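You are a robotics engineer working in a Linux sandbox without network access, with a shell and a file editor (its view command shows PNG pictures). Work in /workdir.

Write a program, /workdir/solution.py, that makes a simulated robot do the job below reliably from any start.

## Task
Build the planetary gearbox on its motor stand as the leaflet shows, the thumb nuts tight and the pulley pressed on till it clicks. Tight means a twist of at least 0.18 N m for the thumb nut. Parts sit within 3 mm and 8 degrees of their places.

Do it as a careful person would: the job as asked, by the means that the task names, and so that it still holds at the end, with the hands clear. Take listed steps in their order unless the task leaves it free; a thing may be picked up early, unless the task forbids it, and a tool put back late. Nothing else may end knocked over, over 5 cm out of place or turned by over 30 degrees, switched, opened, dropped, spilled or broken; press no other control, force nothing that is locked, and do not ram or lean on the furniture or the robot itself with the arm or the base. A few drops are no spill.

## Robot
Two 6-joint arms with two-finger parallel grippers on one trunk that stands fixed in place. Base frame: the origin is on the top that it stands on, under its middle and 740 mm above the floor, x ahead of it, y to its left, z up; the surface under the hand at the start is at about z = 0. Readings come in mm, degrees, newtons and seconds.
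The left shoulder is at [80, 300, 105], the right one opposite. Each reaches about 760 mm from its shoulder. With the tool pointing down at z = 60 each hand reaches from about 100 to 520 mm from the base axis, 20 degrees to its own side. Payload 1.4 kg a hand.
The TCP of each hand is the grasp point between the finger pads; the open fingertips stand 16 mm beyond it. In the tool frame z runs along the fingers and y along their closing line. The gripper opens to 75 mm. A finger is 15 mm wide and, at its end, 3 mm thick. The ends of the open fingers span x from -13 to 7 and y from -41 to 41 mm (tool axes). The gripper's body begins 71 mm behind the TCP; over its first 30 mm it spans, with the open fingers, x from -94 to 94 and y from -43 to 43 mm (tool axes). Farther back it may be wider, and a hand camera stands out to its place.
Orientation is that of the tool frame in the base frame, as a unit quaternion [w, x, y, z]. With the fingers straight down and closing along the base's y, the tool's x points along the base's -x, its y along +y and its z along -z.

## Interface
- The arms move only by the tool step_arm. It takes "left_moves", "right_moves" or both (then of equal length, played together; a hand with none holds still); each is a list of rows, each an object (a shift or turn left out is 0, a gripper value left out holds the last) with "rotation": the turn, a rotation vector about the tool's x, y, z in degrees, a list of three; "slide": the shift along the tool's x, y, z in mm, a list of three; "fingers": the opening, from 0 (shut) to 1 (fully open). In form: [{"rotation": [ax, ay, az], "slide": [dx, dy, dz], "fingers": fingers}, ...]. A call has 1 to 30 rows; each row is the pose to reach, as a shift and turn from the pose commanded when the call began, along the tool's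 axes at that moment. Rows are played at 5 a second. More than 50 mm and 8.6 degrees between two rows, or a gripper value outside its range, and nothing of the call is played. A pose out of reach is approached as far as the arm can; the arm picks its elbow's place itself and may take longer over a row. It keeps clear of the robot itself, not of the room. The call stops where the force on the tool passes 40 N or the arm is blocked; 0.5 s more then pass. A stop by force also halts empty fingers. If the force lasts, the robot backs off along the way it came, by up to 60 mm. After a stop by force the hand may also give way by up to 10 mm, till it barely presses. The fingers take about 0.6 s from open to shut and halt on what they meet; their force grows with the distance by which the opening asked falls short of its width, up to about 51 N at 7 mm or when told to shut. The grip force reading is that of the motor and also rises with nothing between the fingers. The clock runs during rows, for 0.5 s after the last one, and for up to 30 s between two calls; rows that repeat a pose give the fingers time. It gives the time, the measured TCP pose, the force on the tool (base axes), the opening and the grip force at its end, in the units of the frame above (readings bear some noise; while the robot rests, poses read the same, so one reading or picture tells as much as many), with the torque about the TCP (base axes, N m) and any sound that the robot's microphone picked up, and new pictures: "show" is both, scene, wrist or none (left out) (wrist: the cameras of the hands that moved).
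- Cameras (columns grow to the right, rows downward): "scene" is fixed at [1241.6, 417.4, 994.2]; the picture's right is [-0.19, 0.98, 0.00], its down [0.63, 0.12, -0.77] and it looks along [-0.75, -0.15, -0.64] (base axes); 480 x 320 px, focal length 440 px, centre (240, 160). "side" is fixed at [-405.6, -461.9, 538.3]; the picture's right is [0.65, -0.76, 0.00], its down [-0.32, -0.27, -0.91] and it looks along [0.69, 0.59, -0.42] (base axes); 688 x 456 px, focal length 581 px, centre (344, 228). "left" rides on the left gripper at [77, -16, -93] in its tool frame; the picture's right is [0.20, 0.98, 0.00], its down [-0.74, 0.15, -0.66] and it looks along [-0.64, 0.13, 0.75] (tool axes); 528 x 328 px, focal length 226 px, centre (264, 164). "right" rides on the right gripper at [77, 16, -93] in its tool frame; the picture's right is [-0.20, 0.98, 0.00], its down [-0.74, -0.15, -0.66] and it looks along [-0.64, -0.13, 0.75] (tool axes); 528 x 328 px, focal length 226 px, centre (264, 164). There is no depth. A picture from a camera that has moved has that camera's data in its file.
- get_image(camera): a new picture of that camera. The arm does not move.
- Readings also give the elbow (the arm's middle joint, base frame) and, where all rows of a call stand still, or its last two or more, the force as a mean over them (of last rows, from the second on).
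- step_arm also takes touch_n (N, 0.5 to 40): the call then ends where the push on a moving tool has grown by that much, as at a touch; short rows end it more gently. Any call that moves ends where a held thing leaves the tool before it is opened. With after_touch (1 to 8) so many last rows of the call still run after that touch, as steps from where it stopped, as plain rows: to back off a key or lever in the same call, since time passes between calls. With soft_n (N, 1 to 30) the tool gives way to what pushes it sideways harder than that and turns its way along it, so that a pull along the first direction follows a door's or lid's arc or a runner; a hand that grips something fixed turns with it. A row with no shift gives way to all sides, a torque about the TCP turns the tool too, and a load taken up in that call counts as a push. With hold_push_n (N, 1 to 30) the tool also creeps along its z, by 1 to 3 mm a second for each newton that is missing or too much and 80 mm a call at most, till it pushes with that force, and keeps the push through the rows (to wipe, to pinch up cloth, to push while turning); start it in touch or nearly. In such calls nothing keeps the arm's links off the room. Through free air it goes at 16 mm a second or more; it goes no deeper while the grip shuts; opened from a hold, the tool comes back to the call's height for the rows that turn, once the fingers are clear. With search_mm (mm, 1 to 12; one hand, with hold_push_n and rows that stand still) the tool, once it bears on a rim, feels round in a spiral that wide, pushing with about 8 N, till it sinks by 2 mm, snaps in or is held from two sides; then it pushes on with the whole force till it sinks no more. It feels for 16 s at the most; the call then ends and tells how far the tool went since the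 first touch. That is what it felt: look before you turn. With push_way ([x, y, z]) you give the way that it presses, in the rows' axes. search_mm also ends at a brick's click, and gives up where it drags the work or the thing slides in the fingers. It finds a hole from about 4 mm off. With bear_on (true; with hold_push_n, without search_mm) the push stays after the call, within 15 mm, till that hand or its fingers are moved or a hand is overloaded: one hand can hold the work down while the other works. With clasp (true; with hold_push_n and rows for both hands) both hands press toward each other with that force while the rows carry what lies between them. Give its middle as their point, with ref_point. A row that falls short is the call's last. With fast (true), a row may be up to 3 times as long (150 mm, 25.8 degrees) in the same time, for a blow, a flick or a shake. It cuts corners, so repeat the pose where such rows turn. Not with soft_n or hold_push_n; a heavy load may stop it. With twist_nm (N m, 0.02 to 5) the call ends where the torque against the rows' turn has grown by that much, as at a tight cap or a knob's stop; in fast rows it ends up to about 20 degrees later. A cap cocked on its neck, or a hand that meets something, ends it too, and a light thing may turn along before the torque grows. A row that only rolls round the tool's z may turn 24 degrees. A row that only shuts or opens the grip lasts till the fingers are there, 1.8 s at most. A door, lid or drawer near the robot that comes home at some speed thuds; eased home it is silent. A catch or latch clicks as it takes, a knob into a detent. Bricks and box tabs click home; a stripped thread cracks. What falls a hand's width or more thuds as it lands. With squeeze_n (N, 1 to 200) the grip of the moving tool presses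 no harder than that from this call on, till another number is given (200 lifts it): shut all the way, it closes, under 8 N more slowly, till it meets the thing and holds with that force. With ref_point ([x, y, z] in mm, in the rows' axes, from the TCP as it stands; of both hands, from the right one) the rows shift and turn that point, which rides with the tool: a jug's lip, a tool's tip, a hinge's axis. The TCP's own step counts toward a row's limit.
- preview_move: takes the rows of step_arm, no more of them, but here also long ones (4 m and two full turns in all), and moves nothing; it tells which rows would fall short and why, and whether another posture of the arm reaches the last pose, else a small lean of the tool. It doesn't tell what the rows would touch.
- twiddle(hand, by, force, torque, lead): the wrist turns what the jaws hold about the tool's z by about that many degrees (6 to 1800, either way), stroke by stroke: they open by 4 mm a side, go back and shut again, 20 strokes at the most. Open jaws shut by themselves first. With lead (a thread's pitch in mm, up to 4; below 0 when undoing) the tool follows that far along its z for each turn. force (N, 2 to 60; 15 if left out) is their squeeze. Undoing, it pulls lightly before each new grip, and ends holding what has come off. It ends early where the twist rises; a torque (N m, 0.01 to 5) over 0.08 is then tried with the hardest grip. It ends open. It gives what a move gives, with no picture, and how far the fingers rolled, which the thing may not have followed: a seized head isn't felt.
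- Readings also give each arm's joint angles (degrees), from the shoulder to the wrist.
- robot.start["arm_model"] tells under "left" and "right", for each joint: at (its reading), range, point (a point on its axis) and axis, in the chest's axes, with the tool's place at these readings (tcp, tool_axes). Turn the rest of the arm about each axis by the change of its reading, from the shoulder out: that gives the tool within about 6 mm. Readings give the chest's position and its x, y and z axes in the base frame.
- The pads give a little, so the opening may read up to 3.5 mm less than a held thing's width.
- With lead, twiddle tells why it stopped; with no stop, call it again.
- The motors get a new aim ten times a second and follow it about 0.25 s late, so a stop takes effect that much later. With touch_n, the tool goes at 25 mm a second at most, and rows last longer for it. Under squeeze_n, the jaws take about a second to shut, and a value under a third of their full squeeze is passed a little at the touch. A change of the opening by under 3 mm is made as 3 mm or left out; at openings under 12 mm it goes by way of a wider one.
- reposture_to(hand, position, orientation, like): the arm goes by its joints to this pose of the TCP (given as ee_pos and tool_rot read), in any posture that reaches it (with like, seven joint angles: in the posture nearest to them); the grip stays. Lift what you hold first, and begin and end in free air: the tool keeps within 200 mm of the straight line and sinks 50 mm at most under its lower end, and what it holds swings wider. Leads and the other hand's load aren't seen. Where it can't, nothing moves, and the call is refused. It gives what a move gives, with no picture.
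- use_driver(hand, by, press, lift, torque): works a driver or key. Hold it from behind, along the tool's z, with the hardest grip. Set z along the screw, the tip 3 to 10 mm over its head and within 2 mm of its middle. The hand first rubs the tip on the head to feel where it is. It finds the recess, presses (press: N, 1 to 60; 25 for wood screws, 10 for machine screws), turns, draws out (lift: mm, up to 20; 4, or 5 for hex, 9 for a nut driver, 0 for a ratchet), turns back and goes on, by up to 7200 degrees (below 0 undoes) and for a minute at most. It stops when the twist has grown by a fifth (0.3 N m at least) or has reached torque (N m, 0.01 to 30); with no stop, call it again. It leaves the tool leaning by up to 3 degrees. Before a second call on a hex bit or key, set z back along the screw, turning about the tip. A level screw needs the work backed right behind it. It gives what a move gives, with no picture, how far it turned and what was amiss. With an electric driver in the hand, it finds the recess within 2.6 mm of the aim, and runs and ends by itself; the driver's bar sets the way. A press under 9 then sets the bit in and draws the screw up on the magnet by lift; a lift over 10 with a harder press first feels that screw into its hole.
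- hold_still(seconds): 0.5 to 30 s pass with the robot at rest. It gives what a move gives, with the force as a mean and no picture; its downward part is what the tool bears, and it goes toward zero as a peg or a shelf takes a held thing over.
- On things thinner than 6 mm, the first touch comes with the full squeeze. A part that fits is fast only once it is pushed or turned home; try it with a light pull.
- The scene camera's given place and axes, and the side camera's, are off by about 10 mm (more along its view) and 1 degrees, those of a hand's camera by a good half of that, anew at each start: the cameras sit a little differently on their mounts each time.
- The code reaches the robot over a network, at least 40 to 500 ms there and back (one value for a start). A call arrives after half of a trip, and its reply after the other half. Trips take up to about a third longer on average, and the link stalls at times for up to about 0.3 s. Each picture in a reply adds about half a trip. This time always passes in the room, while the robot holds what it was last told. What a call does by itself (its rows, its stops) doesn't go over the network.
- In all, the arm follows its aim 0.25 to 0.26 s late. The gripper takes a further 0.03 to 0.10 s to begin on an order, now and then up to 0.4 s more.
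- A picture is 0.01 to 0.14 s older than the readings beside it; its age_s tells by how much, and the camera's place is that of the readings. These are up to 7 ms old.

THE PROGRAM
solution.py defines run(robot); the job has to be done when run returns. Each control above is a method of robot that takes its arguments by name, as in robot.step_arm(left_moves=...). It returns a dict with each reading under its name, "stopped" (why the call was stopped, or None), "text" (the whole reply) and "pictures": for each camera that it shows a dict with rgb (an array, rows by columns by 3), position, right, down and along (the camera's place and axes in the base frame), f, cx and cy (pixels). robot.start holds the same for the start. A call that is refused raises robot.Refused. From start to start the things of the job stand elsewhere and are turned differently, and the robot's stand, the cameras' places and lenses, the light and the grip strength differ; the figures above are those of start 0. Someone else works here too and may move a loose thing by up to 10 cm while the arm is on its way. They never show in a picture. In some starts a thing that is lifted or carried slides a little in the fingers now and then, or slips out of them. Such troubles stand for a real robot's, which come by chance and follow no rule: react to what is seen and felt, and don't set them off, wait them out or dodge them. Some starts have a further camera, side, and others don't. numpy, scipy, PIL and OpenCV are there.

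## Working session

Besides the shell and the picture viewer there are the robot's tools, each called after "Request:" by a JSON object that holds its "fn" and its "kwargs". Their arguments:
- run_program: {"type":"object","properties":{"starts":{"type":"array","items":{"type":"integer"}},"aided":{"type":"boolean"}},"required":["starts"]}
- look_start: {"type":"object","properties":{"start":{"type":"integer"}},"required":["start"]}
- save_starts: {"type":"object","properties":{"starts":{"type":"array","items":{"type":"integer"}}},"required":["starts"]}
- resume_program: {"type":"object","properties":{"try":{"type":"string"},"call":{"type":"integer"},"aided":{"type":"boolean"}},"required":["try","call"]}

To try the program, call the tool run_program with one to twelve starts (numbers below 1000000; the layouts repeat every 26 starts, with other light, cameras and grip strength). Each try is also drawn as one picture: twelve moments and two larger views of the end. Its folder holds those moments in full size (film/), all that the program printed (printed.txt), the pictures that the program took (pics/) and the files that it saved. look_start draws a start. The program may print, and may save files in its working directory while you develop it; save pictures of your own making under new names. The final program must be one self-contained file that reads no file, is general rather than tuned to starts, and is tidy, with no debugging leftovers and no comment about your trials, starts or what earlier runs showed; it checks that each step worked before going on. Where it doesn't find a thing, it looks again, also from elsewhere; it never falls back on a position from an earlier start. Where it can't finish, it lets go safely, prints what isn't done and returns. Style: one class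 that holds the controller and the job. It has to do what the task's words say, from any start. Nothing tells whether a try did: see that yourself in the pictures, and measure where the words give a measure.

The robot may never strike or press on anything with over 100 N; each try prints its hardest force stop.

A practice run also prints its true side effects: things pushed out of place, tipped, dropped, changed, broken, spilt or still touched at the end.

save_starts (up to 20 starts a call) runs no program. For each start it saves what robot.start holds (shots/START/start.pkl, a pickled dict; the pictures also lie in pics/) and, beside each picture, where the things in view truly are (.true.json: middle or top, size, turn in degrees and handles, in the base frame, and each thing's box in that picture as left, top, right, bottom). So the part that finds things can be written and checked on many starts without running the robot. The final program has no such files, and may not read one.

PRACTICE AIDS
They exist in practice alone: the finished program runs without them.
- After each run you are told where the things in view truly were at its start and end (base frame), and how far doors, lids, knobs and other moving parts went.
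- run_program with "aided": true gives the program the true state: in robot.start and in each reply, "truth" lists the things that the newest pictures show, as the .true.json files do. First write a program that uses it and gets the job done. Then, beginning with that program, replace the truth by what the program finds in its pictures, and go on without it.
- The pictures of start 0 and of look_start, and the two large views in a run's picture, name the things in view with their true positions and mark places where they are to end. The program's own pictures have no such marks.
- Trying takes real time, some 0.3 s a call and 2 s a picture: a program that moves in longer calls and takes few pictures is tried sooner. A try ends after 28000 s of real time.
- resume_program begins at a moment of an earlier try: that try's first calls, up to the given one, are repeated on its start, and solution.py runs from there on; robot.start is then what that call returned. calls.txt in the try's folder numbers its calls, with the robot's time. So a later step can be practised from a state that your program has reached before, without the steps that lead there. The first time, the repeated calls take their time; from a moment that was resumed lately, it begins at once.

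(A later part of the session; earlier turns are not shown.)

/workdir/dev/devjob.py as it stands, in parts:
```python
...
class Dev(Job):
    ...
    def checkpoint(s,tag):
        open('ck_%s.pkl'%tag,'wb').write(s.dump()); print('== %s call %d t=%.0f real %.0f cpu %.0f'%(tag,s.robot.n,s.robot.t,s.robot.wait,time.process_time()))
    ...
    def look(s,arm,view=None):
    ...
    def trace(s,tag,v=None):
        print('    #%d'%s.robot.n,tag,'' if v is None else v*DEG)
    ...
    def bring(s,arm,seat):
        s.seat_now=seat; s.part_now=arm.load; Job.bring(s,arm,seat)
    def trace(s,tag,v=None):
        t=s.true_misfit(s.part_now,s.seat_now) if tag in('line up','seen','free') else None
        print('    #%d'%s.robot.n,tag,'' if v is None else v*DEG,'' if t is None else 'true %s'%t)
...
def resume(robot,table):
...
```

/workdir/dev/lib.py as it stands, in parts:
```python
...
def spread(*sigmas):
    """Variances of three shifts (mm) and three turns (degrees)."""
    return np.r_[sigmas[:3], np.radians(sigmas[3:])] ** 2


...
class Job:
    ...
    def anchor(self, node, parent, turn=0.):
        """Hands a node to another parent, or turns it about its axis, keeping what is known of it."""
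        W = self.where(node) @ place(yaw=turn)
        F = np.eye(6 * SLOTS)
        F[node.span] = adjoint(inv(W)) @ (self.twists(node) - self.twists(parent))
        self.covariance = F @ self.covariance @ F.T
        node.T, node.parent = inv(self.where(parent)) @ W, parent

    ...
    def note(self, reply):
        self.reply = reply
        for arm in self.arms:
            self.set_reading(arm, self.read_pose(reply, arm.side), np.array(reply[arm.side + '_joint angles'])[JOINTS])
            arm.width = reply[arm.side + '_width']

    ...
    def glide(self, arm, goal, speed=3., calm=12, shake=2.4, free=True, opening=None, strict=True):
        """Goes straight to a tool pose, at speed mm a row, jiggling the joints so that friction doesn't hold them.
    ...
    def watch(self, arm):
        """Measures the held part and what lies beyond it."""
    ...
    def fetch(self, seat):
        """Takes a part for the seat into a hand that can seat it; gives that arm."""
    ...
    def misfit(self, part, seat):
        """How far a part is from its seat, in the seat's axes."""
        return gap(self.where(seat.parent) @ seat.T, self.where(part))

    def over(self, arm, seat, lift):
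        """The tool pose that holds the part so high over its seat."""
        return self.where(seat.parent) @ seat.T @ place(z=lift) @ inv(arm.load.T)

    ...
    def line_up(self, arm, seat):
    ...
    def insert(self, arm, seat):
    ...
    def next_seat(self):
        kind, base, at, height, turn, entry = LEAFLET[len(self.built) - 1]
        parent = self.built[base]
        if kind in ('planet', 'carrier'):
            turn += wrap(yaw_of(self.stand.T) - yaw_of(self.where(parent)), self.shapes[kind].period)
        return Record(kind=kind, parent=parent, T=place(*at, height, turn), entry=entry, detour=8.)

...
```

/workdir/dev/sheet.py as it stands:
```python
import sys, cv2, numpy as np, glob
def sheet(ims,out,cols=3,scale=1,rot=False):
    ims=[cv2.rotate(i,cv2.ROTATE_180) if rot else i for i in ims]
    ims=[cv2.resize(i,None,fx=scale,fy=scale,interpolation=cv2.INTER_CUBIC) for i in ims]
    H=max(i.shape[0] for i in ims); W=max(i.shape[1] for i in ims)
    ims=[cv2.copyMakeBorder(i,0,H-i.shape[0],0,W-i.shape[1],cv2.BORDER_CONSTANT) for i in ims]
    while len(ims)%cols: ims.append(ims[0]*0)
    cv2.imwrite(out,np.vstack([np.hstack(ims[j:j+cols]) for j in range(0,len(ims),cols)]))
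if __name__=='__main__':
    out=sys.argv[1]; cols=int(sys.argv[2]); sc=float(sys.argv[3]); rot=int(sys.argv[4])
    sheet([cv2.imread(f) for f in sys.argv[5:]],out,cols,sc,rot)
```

```bash
cd /workdir; cat > solution.py <<'E'
import sys; sys.path.insert(0,'/workdir/dev')
from devjob import *
def run(robot):
    j=resume(robot,{1:(24,'14')})
    try:
        seat=j.next_seat(); arm=j.fetch(seat); j.bring(arm,seat); j.line_up(arm,seat); j.checkpoint('nut_over')
        part=arm.load
        for lift in 8,5:
            j.glide(arm,j.over(arm,seat,lift),speed=1.5,calm=6,free=False); j.trace('sink',j.misfit(part,seat)); j.watch(arm); j.trace('seen',j.misfit(part,seat))
            print(j.reply[arm.side+'_ft_force'],j.reply[arm.side+'_moment'],arm.q)
        j.checkpoint('nut_on')
        for k in range(3):
            r=j.robot.twiddle(hand=arm.side,by=360,force=15,lead=1.0); j.note(r); print(r['text'][-420:]); arm.command=arm.read
            if arm.load: j.anchor(part,j.stand); arm.load=None
            part.slack=np.diag(spread(0.3,0.3,2,1,1,0)); j.look(arm); j.trace('seen',j.misfit(part,seat))
            print([(t['name'],t['centre'],t['yaw'],t['foot_top_z']) for t in j.robot.truth if 'nut' in t['name']])
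    except Exception: traceback.print_exc(file=sys.stdout,limit=-3); j.checkpoint('fail')
E
```

```text
(no output)
```

Request:
{"fn": "resume_program", "kwargs": {"try": "024_start1", "call": 479, "aided": true}}

```text
start 1: the program ran to its end; ended at 1105 s after 28 calls; force stops 0; side effects: gb base is still touched; picture: runs/025_start1/film.png
truly, at the start (base frame, mm): gearbox motor stand middle [331.0, 153.0, 61.0], turned 114.0 degrees; planet carrier middle [253.0, 536.0, 12.0], turned 26.0 degrees; sun gear middle [206.0, 160.0, 7.0], turned 91.0 degrees; planet gear middle [135.0, -35.0, 7.0], turned -115.0 degrees; planet gear middle [149.0, -220.0, 7.0], turned -5.0 degrees; planet gear middle [449.0, -128.0, 7.0], turned 22.0 degrees; ring gear middle [473.0, 332.0, 12.0], turned -104.0 degrees; geared carrier plate middle [418.0, 656.0, 12.0], turned -168.0 degrees; planet carrier middle [386.0, 472.0, 12.0], turned 170.0 degrees; planet gear middle [325.0, 299.0, 7.0], turned -119.0 degrees; planet gear middle [121.0, 42.0, 7.0], turned -85.0 degrees; planet gear middle [494.0, -19.0, 7.0], turned -109.0 degrees; ring gear middle [257.0, 397.0, 12.0], turned -179.0 degrees; output plate middle [244.0, 664.0, 18.0], turned 148.0 degrees; gearbox cover middle [385.0, -25.0, 7.0], turned -87.0 degrees; ball bearing middle [49.0, -90.0, 5.0], turned -70.0 degrees
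truly, at the end (base frame, mm): gearbox motor stand middle [334.0, 154.0, 61.0], turned 115.0 degrees; planet carrier middle [337.0, 163.0, 68.0], turned -8.0 degrees; planet gear middle [359.0, 160.0, 91.0], turned 146.0 degrees; planet gear middle [318.0, 191.0, 91.0], turned 85.0 degrees; ring gear middle [332.0, 158.0, 93.0], turned 115.0 degrees; geared carrier plate middle [327.0, 171.0, 87.0], turned 111.0 degrees; planet carrier middle [326.0, 171.0, 91.0], turned 113.0 degrees; planet gear middle [311.0, 140.0, 91.0], turned -33.0 degrees; ring gear middle [323.0, 164.0, 68.0], turned -5.0 degrees; output plate middle [325.0, 158.0, 116.0], turned -127.0 degrees; gearbox cover middle [333.0, 169.0, 112.0], turned -125.0 degrees; ball bearing middle [49.0, -90.0, 5.0], turned -70.0 degrees; thumb nut middle [282.0, -133.0, 7.0], turned 178.0 degrees; thumb nut middle [455.0, -248.0, 7.0], turned -80.0 degrees; thumb nut middle [466.0, 554.0, 7.0], turned -40.0 degrees; belt pulley middle [356.0, -220.0, 9.0], turned 90.0 degrees
, 2.5] [0.02, 0.0, 0.01] [ 9.82 10.11 90.34 81.02 91.65 91.66]
== nut_on call 501 t=1025 real 116 cpu 6
   #502 t=1049 twiddle {'stopped': 'the grip shut on nothing', 'heard': 'thud', 'fingers rolled': 200.0, 'strokes': 2}
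ight_ft_force: [0.1, 0.3, -0.1]
right_mean force: [0.02, -0.1, -0.18]
right_moment: [-0.01, -0.01, 0.0]
right_width: 46.6
right_grip_force: 0.1
right_joint angles: [105.0, -25.1, 0.0, 112.2, 81.7, 90.5, 0.0]
right_elbow: [84.0, -389.1, 343.8]
chest position: [0.0, -0.0, 105.0]
chest axes: [[1.0, 0.0, 0.0], [0.0, 1.0, 0.0], [0.0, 0.0, 1.0]]
heard: thud
fingers rolled: 200.0
strokes: 2
stopped: the grip shut on nothing
   look 174 BAD ['planet 0.23 c1.00 s0 e0.2 x1.3']
    #503 seen [  0.59  -1.91   7.69  -1.17  -2.42 136.91] 
[('thumb nut', [282.0, -133.0, 7.0], 178.0, [0.0, 14.0]), ('thumb nut', [455.0, -248.0, 7.0], -80.0, [0.0, 14.0]), ('thumb nut', [466.0, 554.0, 7.0], -40.0, [0.0, 14.0])]
   #504 t=1072 twiddle {'stopped': 'the arm has no room for the strokes', 'fingers rolled': 3.0, 'strokes': 3}
tool_rot: [-0.063, 0.789, -0.607, -0.075]
right_ft_force: [0.0, 0.3, 0.4]
right_moment: [0.0, -0.02, 0.02]
right_width: 46.6
right_grip_force: 0.1
right_joint angles: [105.0, -25.1, 0.0, 112.2, 81.7, 90.5, 0.0]
right_elbow: [84.0, -389.1, 343.8]
chest position: [0.0, -0.0, 105.0]
chest axes: [[1.0, 0.0, 0.0], [0.0, 1.0, 0.0], [0.0, 0.0, 1.0]]
fingers rolled: 3.0
strokes: 3
stopped: the arm has no room for the strokes
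    #505 seen [  0.62  -1.88   7.69  -1.17  -2.43 136.92] 
[('thumb nut', [282.0, -133.0, 7.0], 178.0, [0.0, 14.0]), ('thumb nut', [455.0, -248.0, 7.0], -80.0, [0.0, 14.0]), ('thumb nut', [466.0, 554.0, 7.0], -40.0, [0.0, 14.0])]
   #506 t=1104 twiddle {'stopped': 'the arm has no room for the strokes', 'fingers rolled': 3.0, 'strokes': 3}
tool_rot: [-0.063, 0.789, -0.607, -0.075]
right_ft_force: [0.3, -0.8, 0.1]
right_moment: [0.04, 0.0, 0.04]
right_width: 46.6
right_grip_force: 0.1
right_joint angles: [105.0, -25.1, 0.0, 112.2, 81.7, 90.5, 0.0]
right_elbow: [84.0, -389.1, 343.8]
chest position: [0.0, -0.0, 105.0]
chest axes: [[1.0, 0.0, 0.0], [0.0, 1.0, 0.0], [0.0, 0.0, 1.0]]
fingers rolled: 3.0
strokes: 3
stopped: the arm has no room for the strokes
   look 176 BAD ['planet 0.26 c1.00 s0 e0.2 x1.4']
    #507 seen [  0.63  -1.87   7.7   -1.18  -2.42 136.94] 
[('thumb nut', [282.0, -133.0, 7.0], 178.0, [0.0, 14.0]), ('thumb nut', [455.0, -248.0, 7.0], -80.0, [0.0, 14.0]), ('thumb nut', [466.0, 554.0, 7.0], -40.0, [0.0, 14.0])]
```

```bash
cd /workdir; head -16 runs/025_start1/printed.txt | cut -c1-200; ls runs/025_start1/look; python3 dev/sheet.py view/a.png 2 0.7 0 runs/025_start1/look/17[0-4].jpg runs/025_start1/look/166.jpg
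```

```text
  grasp nut left at [289. -11.] cost 0.8 tilt 0 direct True q [51. 37. 76. 68. 91. 18.]
    width 24.1 inhand [-0.65  0.49 -0.25 -0.3   0.19 -0.19]
    #493 line up [-0.44  1.25 14.54  0.16  0.23 -0.11] true [-1.49  1.61 15.   -1.24]
    #495 line up [-0.09  0.56 14.46  0.    0.11 -0.02] true [-0.58  1.19 14.   -1.15]
    #497 line up [-0.09  0.13 14.57 -0.04  0.22 -0.1 ] true [-1.    0.28 15.   -1.23]
== nut_over call 497 t=1019 real 39 cpu 5
    #498 sink [-2.15 -0.82 11.97 -0.27  0.62 -0.02] 
    #499 seen [-1.91 -1.14 12.06 -0.29  0.69  0.1 ] true [-2.75 -1.11 12.   -1.03]
[1.4, 0.2, 1.2] [-0.06, 0.03, -0.05] [ 9.83 10.61 89.71 81.65 91.76 91.84]
    #500 sink [-2.07 -0.88 12.05 -0.64  1.06 -0.07] 
    #501 seen [-2.04 -0.88 12.1  -0.66  1.09 -0.11] true [-2.33 -0.2  12.   -1.25]
[0.3, 0.8, 2.5] [0.02, 0.0, 0.01] [ 9.82 10.11 90.34 81.02 91.65 91.66]
== nut_on call 501 t=1025 real 116 cpu 6
   #502 t=1049 twiddle {'stopped': 'the grip shut on nothing', 'heard': 'thud', 'fingers rolled': 200.0, 'strokes': 2}
ight_ft_force: [0.1, 0.3, -0.1]
right_mean force: [0.02, -0.1, -0.18]
165.jpg
166.jpg
167.jpg
168.jpg
169.jpg
170.jpg
171.jpg
172.jpg
173.jpg
174.jpg
175.jpg
176.jpg
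```

View /workdir/view/a.png

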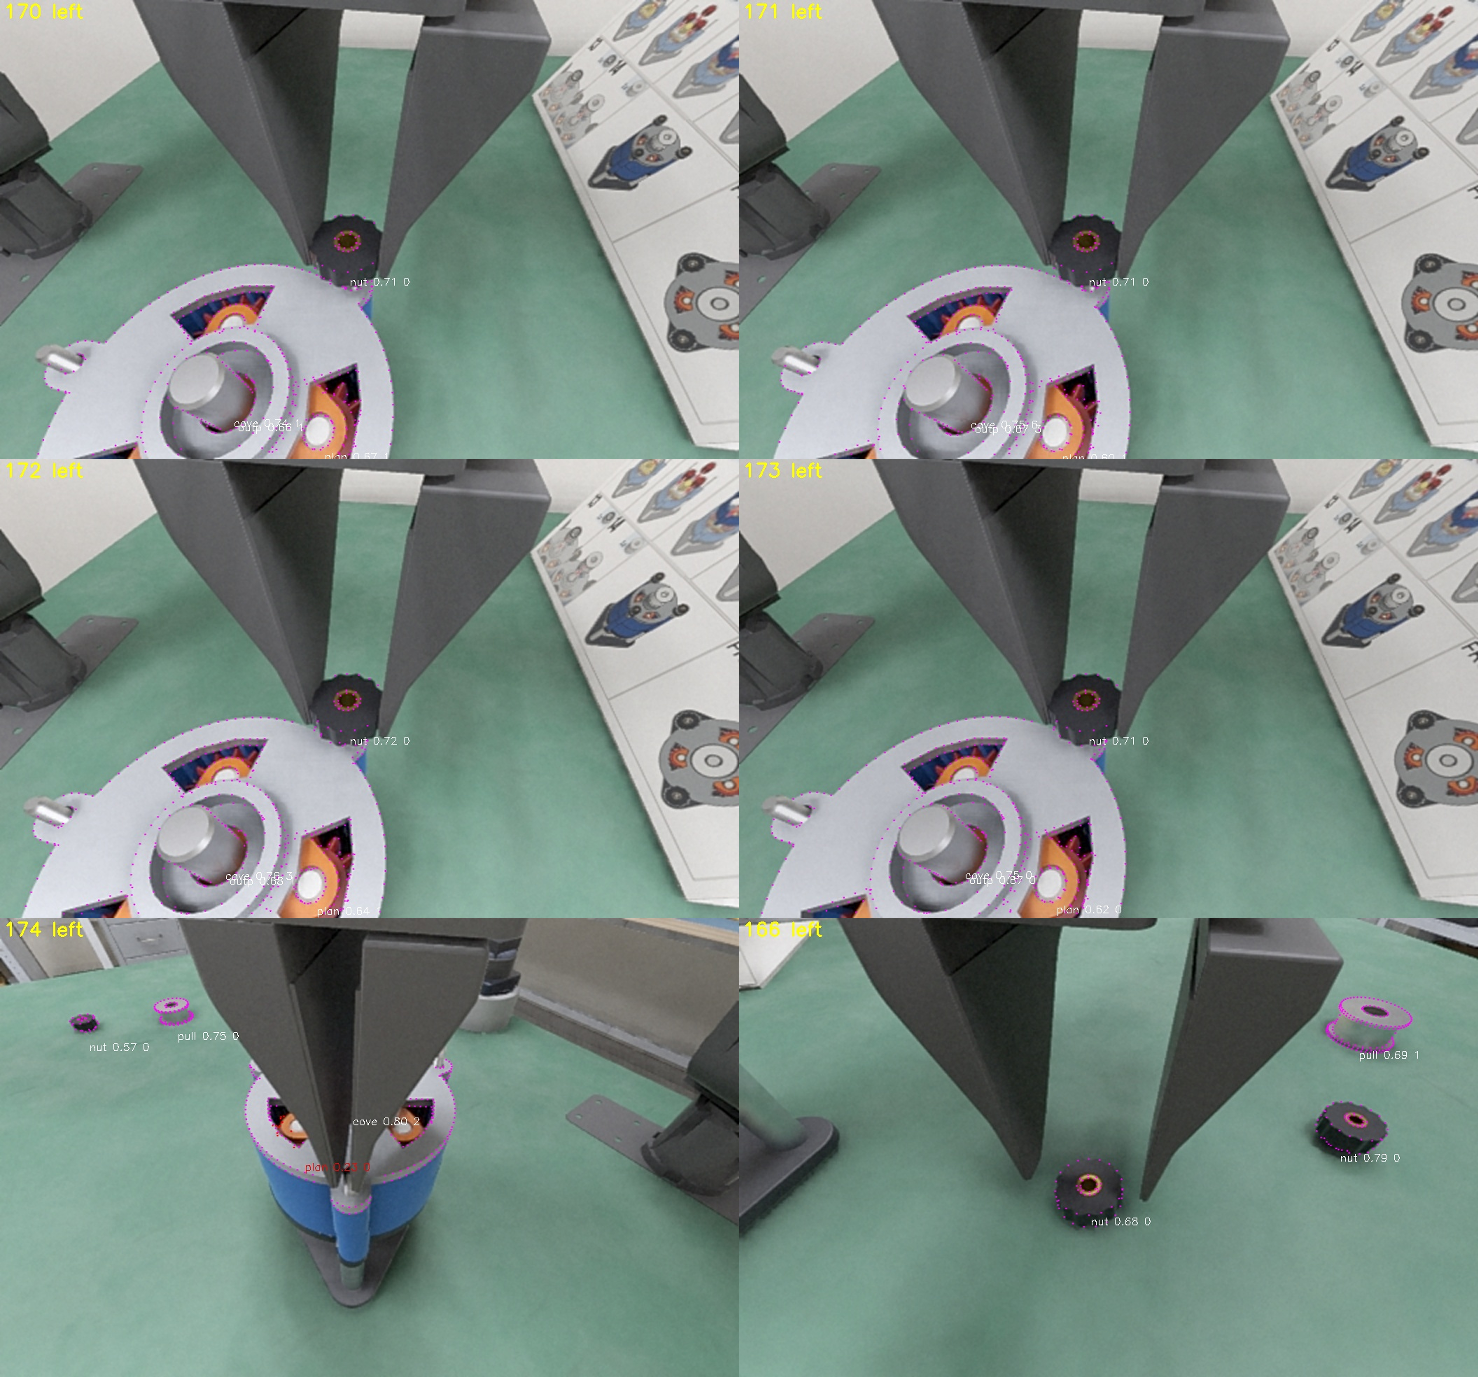

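```bash
cd /workdir; wc -l src/*.py dev/devjob.py; cat src/a_head.py src/b_shapes.py
```

```text
   94 src/a_head.py
  212 src/b_shapes.py
  112 src/c_hand.py
  168 src/d_vision.py
  145 src/e_filter.py
  255 src/f_see.py
  243 src/g_move.py
   79 src/h_find.py
  255 src/i_hand.py
    3 src/z_tail.py
  115 dev/devjob.py
 1681 total
"""Builds the planetary gearbox on its motor stand.

The hand cameras find the parts by colour and measure them by fitting edge
models. One Kalman filter holds the places of all parts and the errors of both
arms. Lengths are in mm, joint angles in degrees, small turns in radians.
"""
import functools
import itertools
from types import SimpleNamespace as Record

import cv2
import numpy as np
from scipy.sparse.csgraph import dijkstra
from scipy.spatial import cKDTree
from scipy.spatial.transform import Rotation

cv2.setNumThreads(1)

# ---------------------------------------------------------------- poses


def length(v):
    return np.sqrt(np.einsum('...i,...i', v, v))


def unit(v):
    return v / (length(v)[..., None] + 1e-12)


def wrap(angle, period):
    return (angle + period / 2) % period - period / 2


def cross_matrix(v):
    return np.cross(np.eye(3), np.asarray(v)[..., None, :])


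def pose(step):
    """The pose of a shift and a rotation vector, or the poses of many."""
    step = np.array(step, float)
    T = np.zeros(step.shape[:-1] + (4, 4))
    T[..., :3, :3] = Rotation.from_rotvec(step.reshape(-1, 6)[:, 3:]).as_matrix().reshape(T.shape[:-2] + (3, 3))
    T[..., :3, 3] = step[..., :3]
    T[..., 3, 3] = 1
    return T


def place(x=0., y=0., z=0., yaw=0.):
    x, y, z, yaw = np.broadcast_arrays(x, y, z, yaw)
    return pose(np.stack([x, y, z, 0 * x, 0 * x, np.radians(yaw)], -1))


def axes_pose(axes, origin):
    U, _, V = np.linalg.svd(np.transpose(axes))
    T = place(*origin)
    T[:3, :3] = U @ V
    return T


inv = np.linalg.inv


def gap(A, B):
    """The shift and rotation vector from pose A to pose B, in A's axes."""
    D = inv(A) @ B
    turn = Rotation.from_matrix(D[..., :3, :3].reshape(-1, 3, 3)).as_rotvec()
    return np.concatenate([D[..., :3, 3], turn.reshape(D.shape[:-2] + (3,))], -1)


def apply(T, points):
    return points @ np.swapaxes(T[..., :3, :3], -1, -2) + T[..., None, :3, 3]


def adjoint(T):
    R = T[:3, :3]
    return np.block([[R, cross_matrix(T[:3, 3]) @ R], [np.zeros((3, 3)), R]])


def yaw_of(T):
    return np.degrees(np.arctan2(T[..., 1, 0], T[..., 0, 0]))


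def tilt_of(T):
    return np.degrees(np.arccos(np.clip(T[..., 2, 2], -1, 1)))


def spread(*sigmas):
    """Variances of three shifts (mm) and three turns (degrees)."""
    return np.r_[sigmas[:3], np.radians(sigmas[3:])] ** 2


def polar(radius, angle):
    return np.stack([radius * np.cos(np.radians(angle)), radius * np.sin(np.radians(angle))], -1)


# ---------------------------------------------------------------- the parts

THIRDS = np.array([0., 120., 240.])
STUDS, PINS = polar(58, THIRDS), polar(30, THIRDS)
DECK, STAGE, STUD_TOP = 56., 24.5, 122.
# The leaflet's steps: the part, which earlier one carries it (0 is the stand), where on that one, how high and how
# turned, and how far above its seat it begins to engage. Carriers and planets are turned relative to the stand.
LEAFLET = [('carrier', 0, (0, 0), DECK, 60, 4.5), ('sun', 0, (0, 0), DECK + 4.5, 0, 13),
           *[('planet', 1, pin, 4.3, 15, 18.7) for pin in PINS], ('ring', 0, (0, 0), DECK, 0, 66),
           ('geared plate', 1, (0, 0), 18.8, 0, 4.5), ('carrier', 7, (0, 0), 4.3, 60, 19),
           *[('planet', 8, pin, 4.3, 15, 18.7) for pin in PINS], ('ring', 0, (0, 0), DECK + STAGE, 0, 41.5),
           ('output plate', 8, (0, 0), 18.8, 0, 4.5), ('cover', 0, (0, 0), DECK + 2 * STAGE, 0, 17),
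           *[('nut', 0, stud, 110, 0, 12) for stud in STUDS],
           ('bearing', 14, (0, 0), 5, 0, 24), ('pulley', 13, (0, 0), 21, 0, 15)]
MAT, PLAIN, RED, ORANGE, YELLOW, BLUE = range(6)
KINDRED = {PLAIN: [PLAIN], RED: [RED], BLUE: [BLUE], ORANGE: [ORANGE, YELLOW], YELLOW: [YELLOW, ORANGE]}


def circle(radius, at=(0, 0), n=36):
    return polar(radius, np.arange(n) * 360 / n) + at


def threefold(outline):
    return np.vstack([outline @ place(yaw=a)[:2, :2].T for a in THIRDS])


def triangle(reach, corner):
    return threefold(polar(corner, np.linspace(-60, 60, 9)) + (reach, 0))


def lugged_disc():
    return threefold(np.vstack([polar(8.05, np.linspace(-90, 90, 11)) + STUDS[0],
                                polar(53, np.linspace(8.74, 111.26, 28))]))


def loft(rings, hole=False, blind=False, creased=True, weight=1.):
    """A solid or a hole through stacked outlines; weight tells how well its edges show."""
    return Record(rings=np.array(rings, float), hole=hole, blind=blind, creased=creased, weight=weight)


def prism(outline, *heights, **options):
    return loft([np.c_[outline, np.full(len(outline), z)] for z in heights], **options)


def post(radius, at, foot, top, chamfer, n=24, **options):
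    profile = (radius, foot), (radius, top - chamfer), (radius - chamfer, top)
    return loft([np.c_[circle(r, at, n), np.full(n, z)] for r, z in profile], **options)


def teeth(count, root, tip, widths, foot, top, turn=0., weight=0.6):
    def section(z, narrowing, slope):
        side = np.array([[r, -w / 2 * narrowing, z + slope * k] for r, w, k in
                         zip((root, (root + tip) / 2, tip), widths, (0, 0.5, 1))])
        return np.vstack([side, side[::-1] * (1, -1, 1)])[::1 if tip > root else -1]
    rings = np.array([section(foot, 0.1, 1.4), section(foot + 1.8, 1, 0),
                      section(top - 1.8, 1, 0), section(top, 0.1, -1.4)])
    return [loft(apply(place(yaw=turn + 360 * i / count), rings), creased=False, weight=weight)
            for i in range(count)]


def gear(foot, top):
    return [prism(circle(12), foot, top)] + teeth(12, 12, 17.05, (3.7, 2.9, 1.7), foot, top)


def holed_plate():
    return [prism(triangle(30, 9.2), 0, 4)] + [prism(circle(5.05, p, 24), 0, 4, hole=True) for p in PINS]


def stud_holes(top):
    return [prism(circle(3.3, s, 16), 0, top, hole=True) for s in STUDS]


def across(width, height, turns, at=(0, 0), cost=0.):
    """Grips: the middle, the fingertips' height, the turn of the closing line, the width and a cost."""
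    return [(*at, height, turn, width, cost) for turn in turns]


def catalogue():
    """Every kind of part: its solids, colour, number, period of symmetry and grips."""
    any_way, tooth_gaps = np.arange(0, 360, 15), np.arange(15, 360, 30)
    gear_grips = across(33.5, 4.5, tooth_gaps) + across(33.5, 7.5, tooth_gaps, cost=0.7)
    arc = np.linspace(-26.6, 26.6, 4)
    window = np.vstack([polar(42.85, arc), polar(21, arc[::-1])])
    return {
        'stand': Record(
            colour=PLAIN, count=1, period=120, grips=[],
            lofts=[prism(triangle(58, 16), 0, 6, weight=0.5), prism(circle(30), 6, 48, weight=0),
                   prism(lugged_disc(), 48, DECK), prism(circle(17.7), DECK, DECK + 4.5),
                   post(5.55, (0, 0), DECK + 4.5, 73.2, 1.1, n=6)]
            + [prism(circle(7, s, 24), 6, 48, weight=0.3) for s in STUDS]
            + [post(2.85, s, DECK, STUD_TOP, 0.8, weight=0.6) for s in STUDS]),
        'carrier': Record(
            colour=PLAIN, count=2, period=120,
            lofts=[prism(triangle(30, 9.2), 0, 4.2), prism(circle(18.15, n=48), 0, 4.2, hole=True)]
            + [post(4.85, p, 4.2, 23, 1.3, creased=False) for p in PINS],
            grips=[g for a, p in zip(THIRDS, PINS) for g in
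                   across(61.7, 11, (a + 90, a + 270), -p / 2) + across(9.7, 9, any_way[::2], p, cost=3)]),
        'sun': Record(
            colour=YELLOW, count=1, period=60, grips=gear_grips,
            lofts=gear(0, 14) + [prism(circle(5.82, n=6), 0, 14, hole=True, weight=1.5)]),
        'planet': Record(
            colour=RED, count=6, period=30, grips=gear_grips,
            lofts=gear(0, 14) + [prism(circle(5.05, n=24), 0, 14, hole=True)]),
        'ring': Record(
            colour=BLUE, count=2, period=120,
            lofts=[prism(lugged_disc(), 0, STAGE), prism(circle(47.9, n=72), 0, STAGE, hole=True, weight=0.5)]
            + stud_holes(STAGE) + teeth(36, 47.9, 43, (4.8, 3.6, 1.9), 0, STAGE, weight=0.2),
            grips=[g for a in range(5, 360, 10) if abs(wrap(a, 120)) > 20
                   for z, cost in ((13, 0), (17.5, 1.5)) for g in across(11, z, (a, a + 180), polar(47.7, a), cost)]),
        'geared plate': Record(
            colour=YELLOW, count=1, period=120, grips=across(33.5, 12.5, tooth_gaps),
            lofts=holed_plate() + [prism(circle(17.9, n=48), 4, 8.5, weight=0.4)] + gear(8.5, 23.5)),
        'output plate': Record(
            colour=ORANGE, count=1, period=120, grips=across(14, 18, any_way),
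            lofts=holed_plate() + [post(7, (0, 0), 4, 35.7, 1, creased=False)]),
        'cover': Record(
            colour=PLAIN, count=1, period=120, grips=across(42, 6.5, any_way),
            lofts=[prism(lugged_disc(), 0, 5), prism(circle(21, n=48), 5, 13),
                   prism(circle(16.2, n=48), 5, 13, hole=True, blind=True), prism(circle(8.85), 0, 5, hole=True)]
            + stud_holes(5) + [prism(window @ place(yaw=a + 60)[:2, :2].T, 0, 5, hole=True) for a in THIRDS]),
        'nut': Record(
            colour=PLAIN, count=3, period=0, grips=across(25.5, 3.5, any_way),
            lofts=[prism(circle(7.1), 0, 4.3, weight=0.2), prism(circle(12.7), 4.3, 13.2),
                   prism(circle(4.6, n=16), 13.2, 13.3, weight=1.5),
                   prism(circle(3.2, n=16), 0, 13.3, hole=True, weight=1.5)]),
        'bearing': Record(
            colour=PLAIN, count=1, period=0, grips=across(32, 3, any_way),
            lofts=[prism(circle(16.05, n=48), 0, 9), prism(circle(13.25), 8.9, 9, hole=True),
                   prism(circle(9.95), 8.9, 9), prism(circle(7.35), 0, 9, hole=True)]),
        'pulley': Record(
            colour=PLAIN, count=1, period=0, grips=across(40, 3, any_way),
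            lofts=[prism(circle(20.1, n=48), 0, 1.5), prism(circle(17, n=48), 1.5, 16.5, weight=0.3),
                   prism(circle(20.1, n=48), 16.5, 18), prism(circle(7.35), 0, 18, hole=True)]),
    }


def edge_model(lofts, step=1.5):
    """Points on the edges of the solids, with their direction and the normals of both faces."""
    rows = []
    for solid in lofts:
        S = solid.rings[:, ::-1] if solid.hole else solid.rings
        N = np.roll(S, -1, 1)
        walls = unit(np.cross(N[:-1] - S[:-1] + N[1:] - S[1:], S[1:] - S[:-1] + N[1:] - N[:-1]))
        up = np.zeros_like(walls[:1]) + (0, 0, 1)
        faces = np.concatenate([up if solid.blind else -up, walls, up])
        for rim, group in (1, (S, N, faces[:-1], faces[1:])), (0, (S[:-1], S[1:], np.roll(walls, 1, 1), walls)):
            A, B, one, other = (x.reshape(-1, 3) for x in group)
            crease = ((one * other).sum(1) < 0.8) & bool(solid.creased and rim)
            size = length(B - A)
            count = np.maximum(1, np.round(size / step)).astype(int)
            weight = solid.weight * np.minimum(size / count / step, 1) * np.where(one[:, 2] < -0.99, 0.5, 1)
            i = np.repeat(np.arange(len(A)), count * (size > 0.3) * (weight > 0))
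            t = (np.arange(len(i)) - np.searchsorted(i, i) + 0.5) / count[i]
            rows.append(np.c_[A[i] + (B - A)[i] * t[:, None], unit(B - A)[i], one[i], other[i], crease[i], weight[i]])
    E = np.vstack(rows)
    return Record(points=E[:, :3], ways=E[:, 3:6], one=E[:, 6:9], other=E[:, 9:12],
                  crease=E[:, 12] > 0, weights=E[:, 13])


def build_shape(kind):
    """Adds to a catalogue entry its edges, half-millimetre voxels, surface and top faces."""
    shape = Record(**vars(kind), **vars(edge_model(kind.lofts)))
    corners = np.vstack([solid.rings.reshape(-1, 3) for solid in kind.lofts])
    shape.low, shape.high = corners.min(0) - 1, corners.max(0) + 1
    shape.radius, shape.height = length(corners[:, :2]).max(), corners[:, 2].max()
    shape.hull = np.vstack([solid.rings[:, ::2].reshape(-1, 3) for solid in kind.lofts if not solid.hole])
    V = np.zeros(np.ceil((shape.high - shape.low) * 2).astype(int)[::-1], np.uint8)
    for solid in kind.lofts:
        levels = solid.rings[:, :, 2].mean(1)
        for k, z in enumerate(shape.low[2] + (np.arange(len(V)) + 0.5) / 2):
            if levels[0] <= z < levels[-1]:
                j = np.searchsorted(levels, z, 'right') - 1
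                t = (z - levels[j]) / (levels[j + 1] - levels[j])
                outline = (solid.rings[j] * (1 - t) + solid.rings[j + 1] * t - shape.low)[:, :2]
                cv2.fillPoly(V[k], [np.round((outline * 2 - 0.5) * 16).astype(np.int32)], int(not solid.hole), shift=4)

    def core(voxels, size=3):
        inner = np.array([cv2.erode(layer, np.ones((size, size), np.uint8)) for layer in voxels])
        inner[1:-1] &= inner[:-2] & inner[2:]
        return inner

    coarse = np.ascontiguousarray(V[::2, ::2, ::2])
    surface = np.argwhere(coarse > core(coarse))[:, ::-1] + shape.low + 0.25
    shape.tree = cKDTree(surface)
    shape.sparse = surface[np.unique(np.floor(surface / 7), axis=0, return_index=True)[1]]
    top = (len(coarse) - coarse[::-1].argmax(0)) * coarse.any(0)
    top = top.astype(np.uint8)
    flat = np.argwhere((top > 0) & (cv2.erode(top, np.ones((3, 3))) == top))
    flat = flat[::len(flat) // 150 + 1]
    shape.skin = np.c_[flat[:, ::-1], top[tuple(flat.T)]] + shape.low + 0.25
    shape.voxels = core(V).view(bool)
    return shape


def hidden(shape, points, eye):
    """Which of the points the shape hides from the eye, all in the shape's frame."""
    rays = unit(eye - points)
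    rays = np.where(np.abs(rays) < 1e-6, 1e-6, rays)
    a, b = (shape.low - points) / rays, (shape.high - points) / rays
    enter, leave = np.maximum(np.minimum(a, b).max(1), 0.6), np.maximum(a, b).min(1)
    result = np.zeros(len(points), bool)
    i = np.nonzero(leave > enter)[0]
    if len(i):
        samples = np.linspace(0, 1, int(min((leave - enter)[i].max() / 0.9 + 2, 110)))
        t = (enter[i, None] + (leave - enter)[i, None] * samples).astype(np.float32)
        start, way = np.float32(2 * (points[i] - shape.low)), np.float32(2 * rays[i])
        cells = [np.clip((start[:, c, None] + way[:, c, None] * t).astype(np.int32), 0, shape.voxels.shape[2 - c] - 1)
                 for c in (2, 1, 0)]
        result[i] = shape.voxels[tuple(cells)].any(1)
    return result
```

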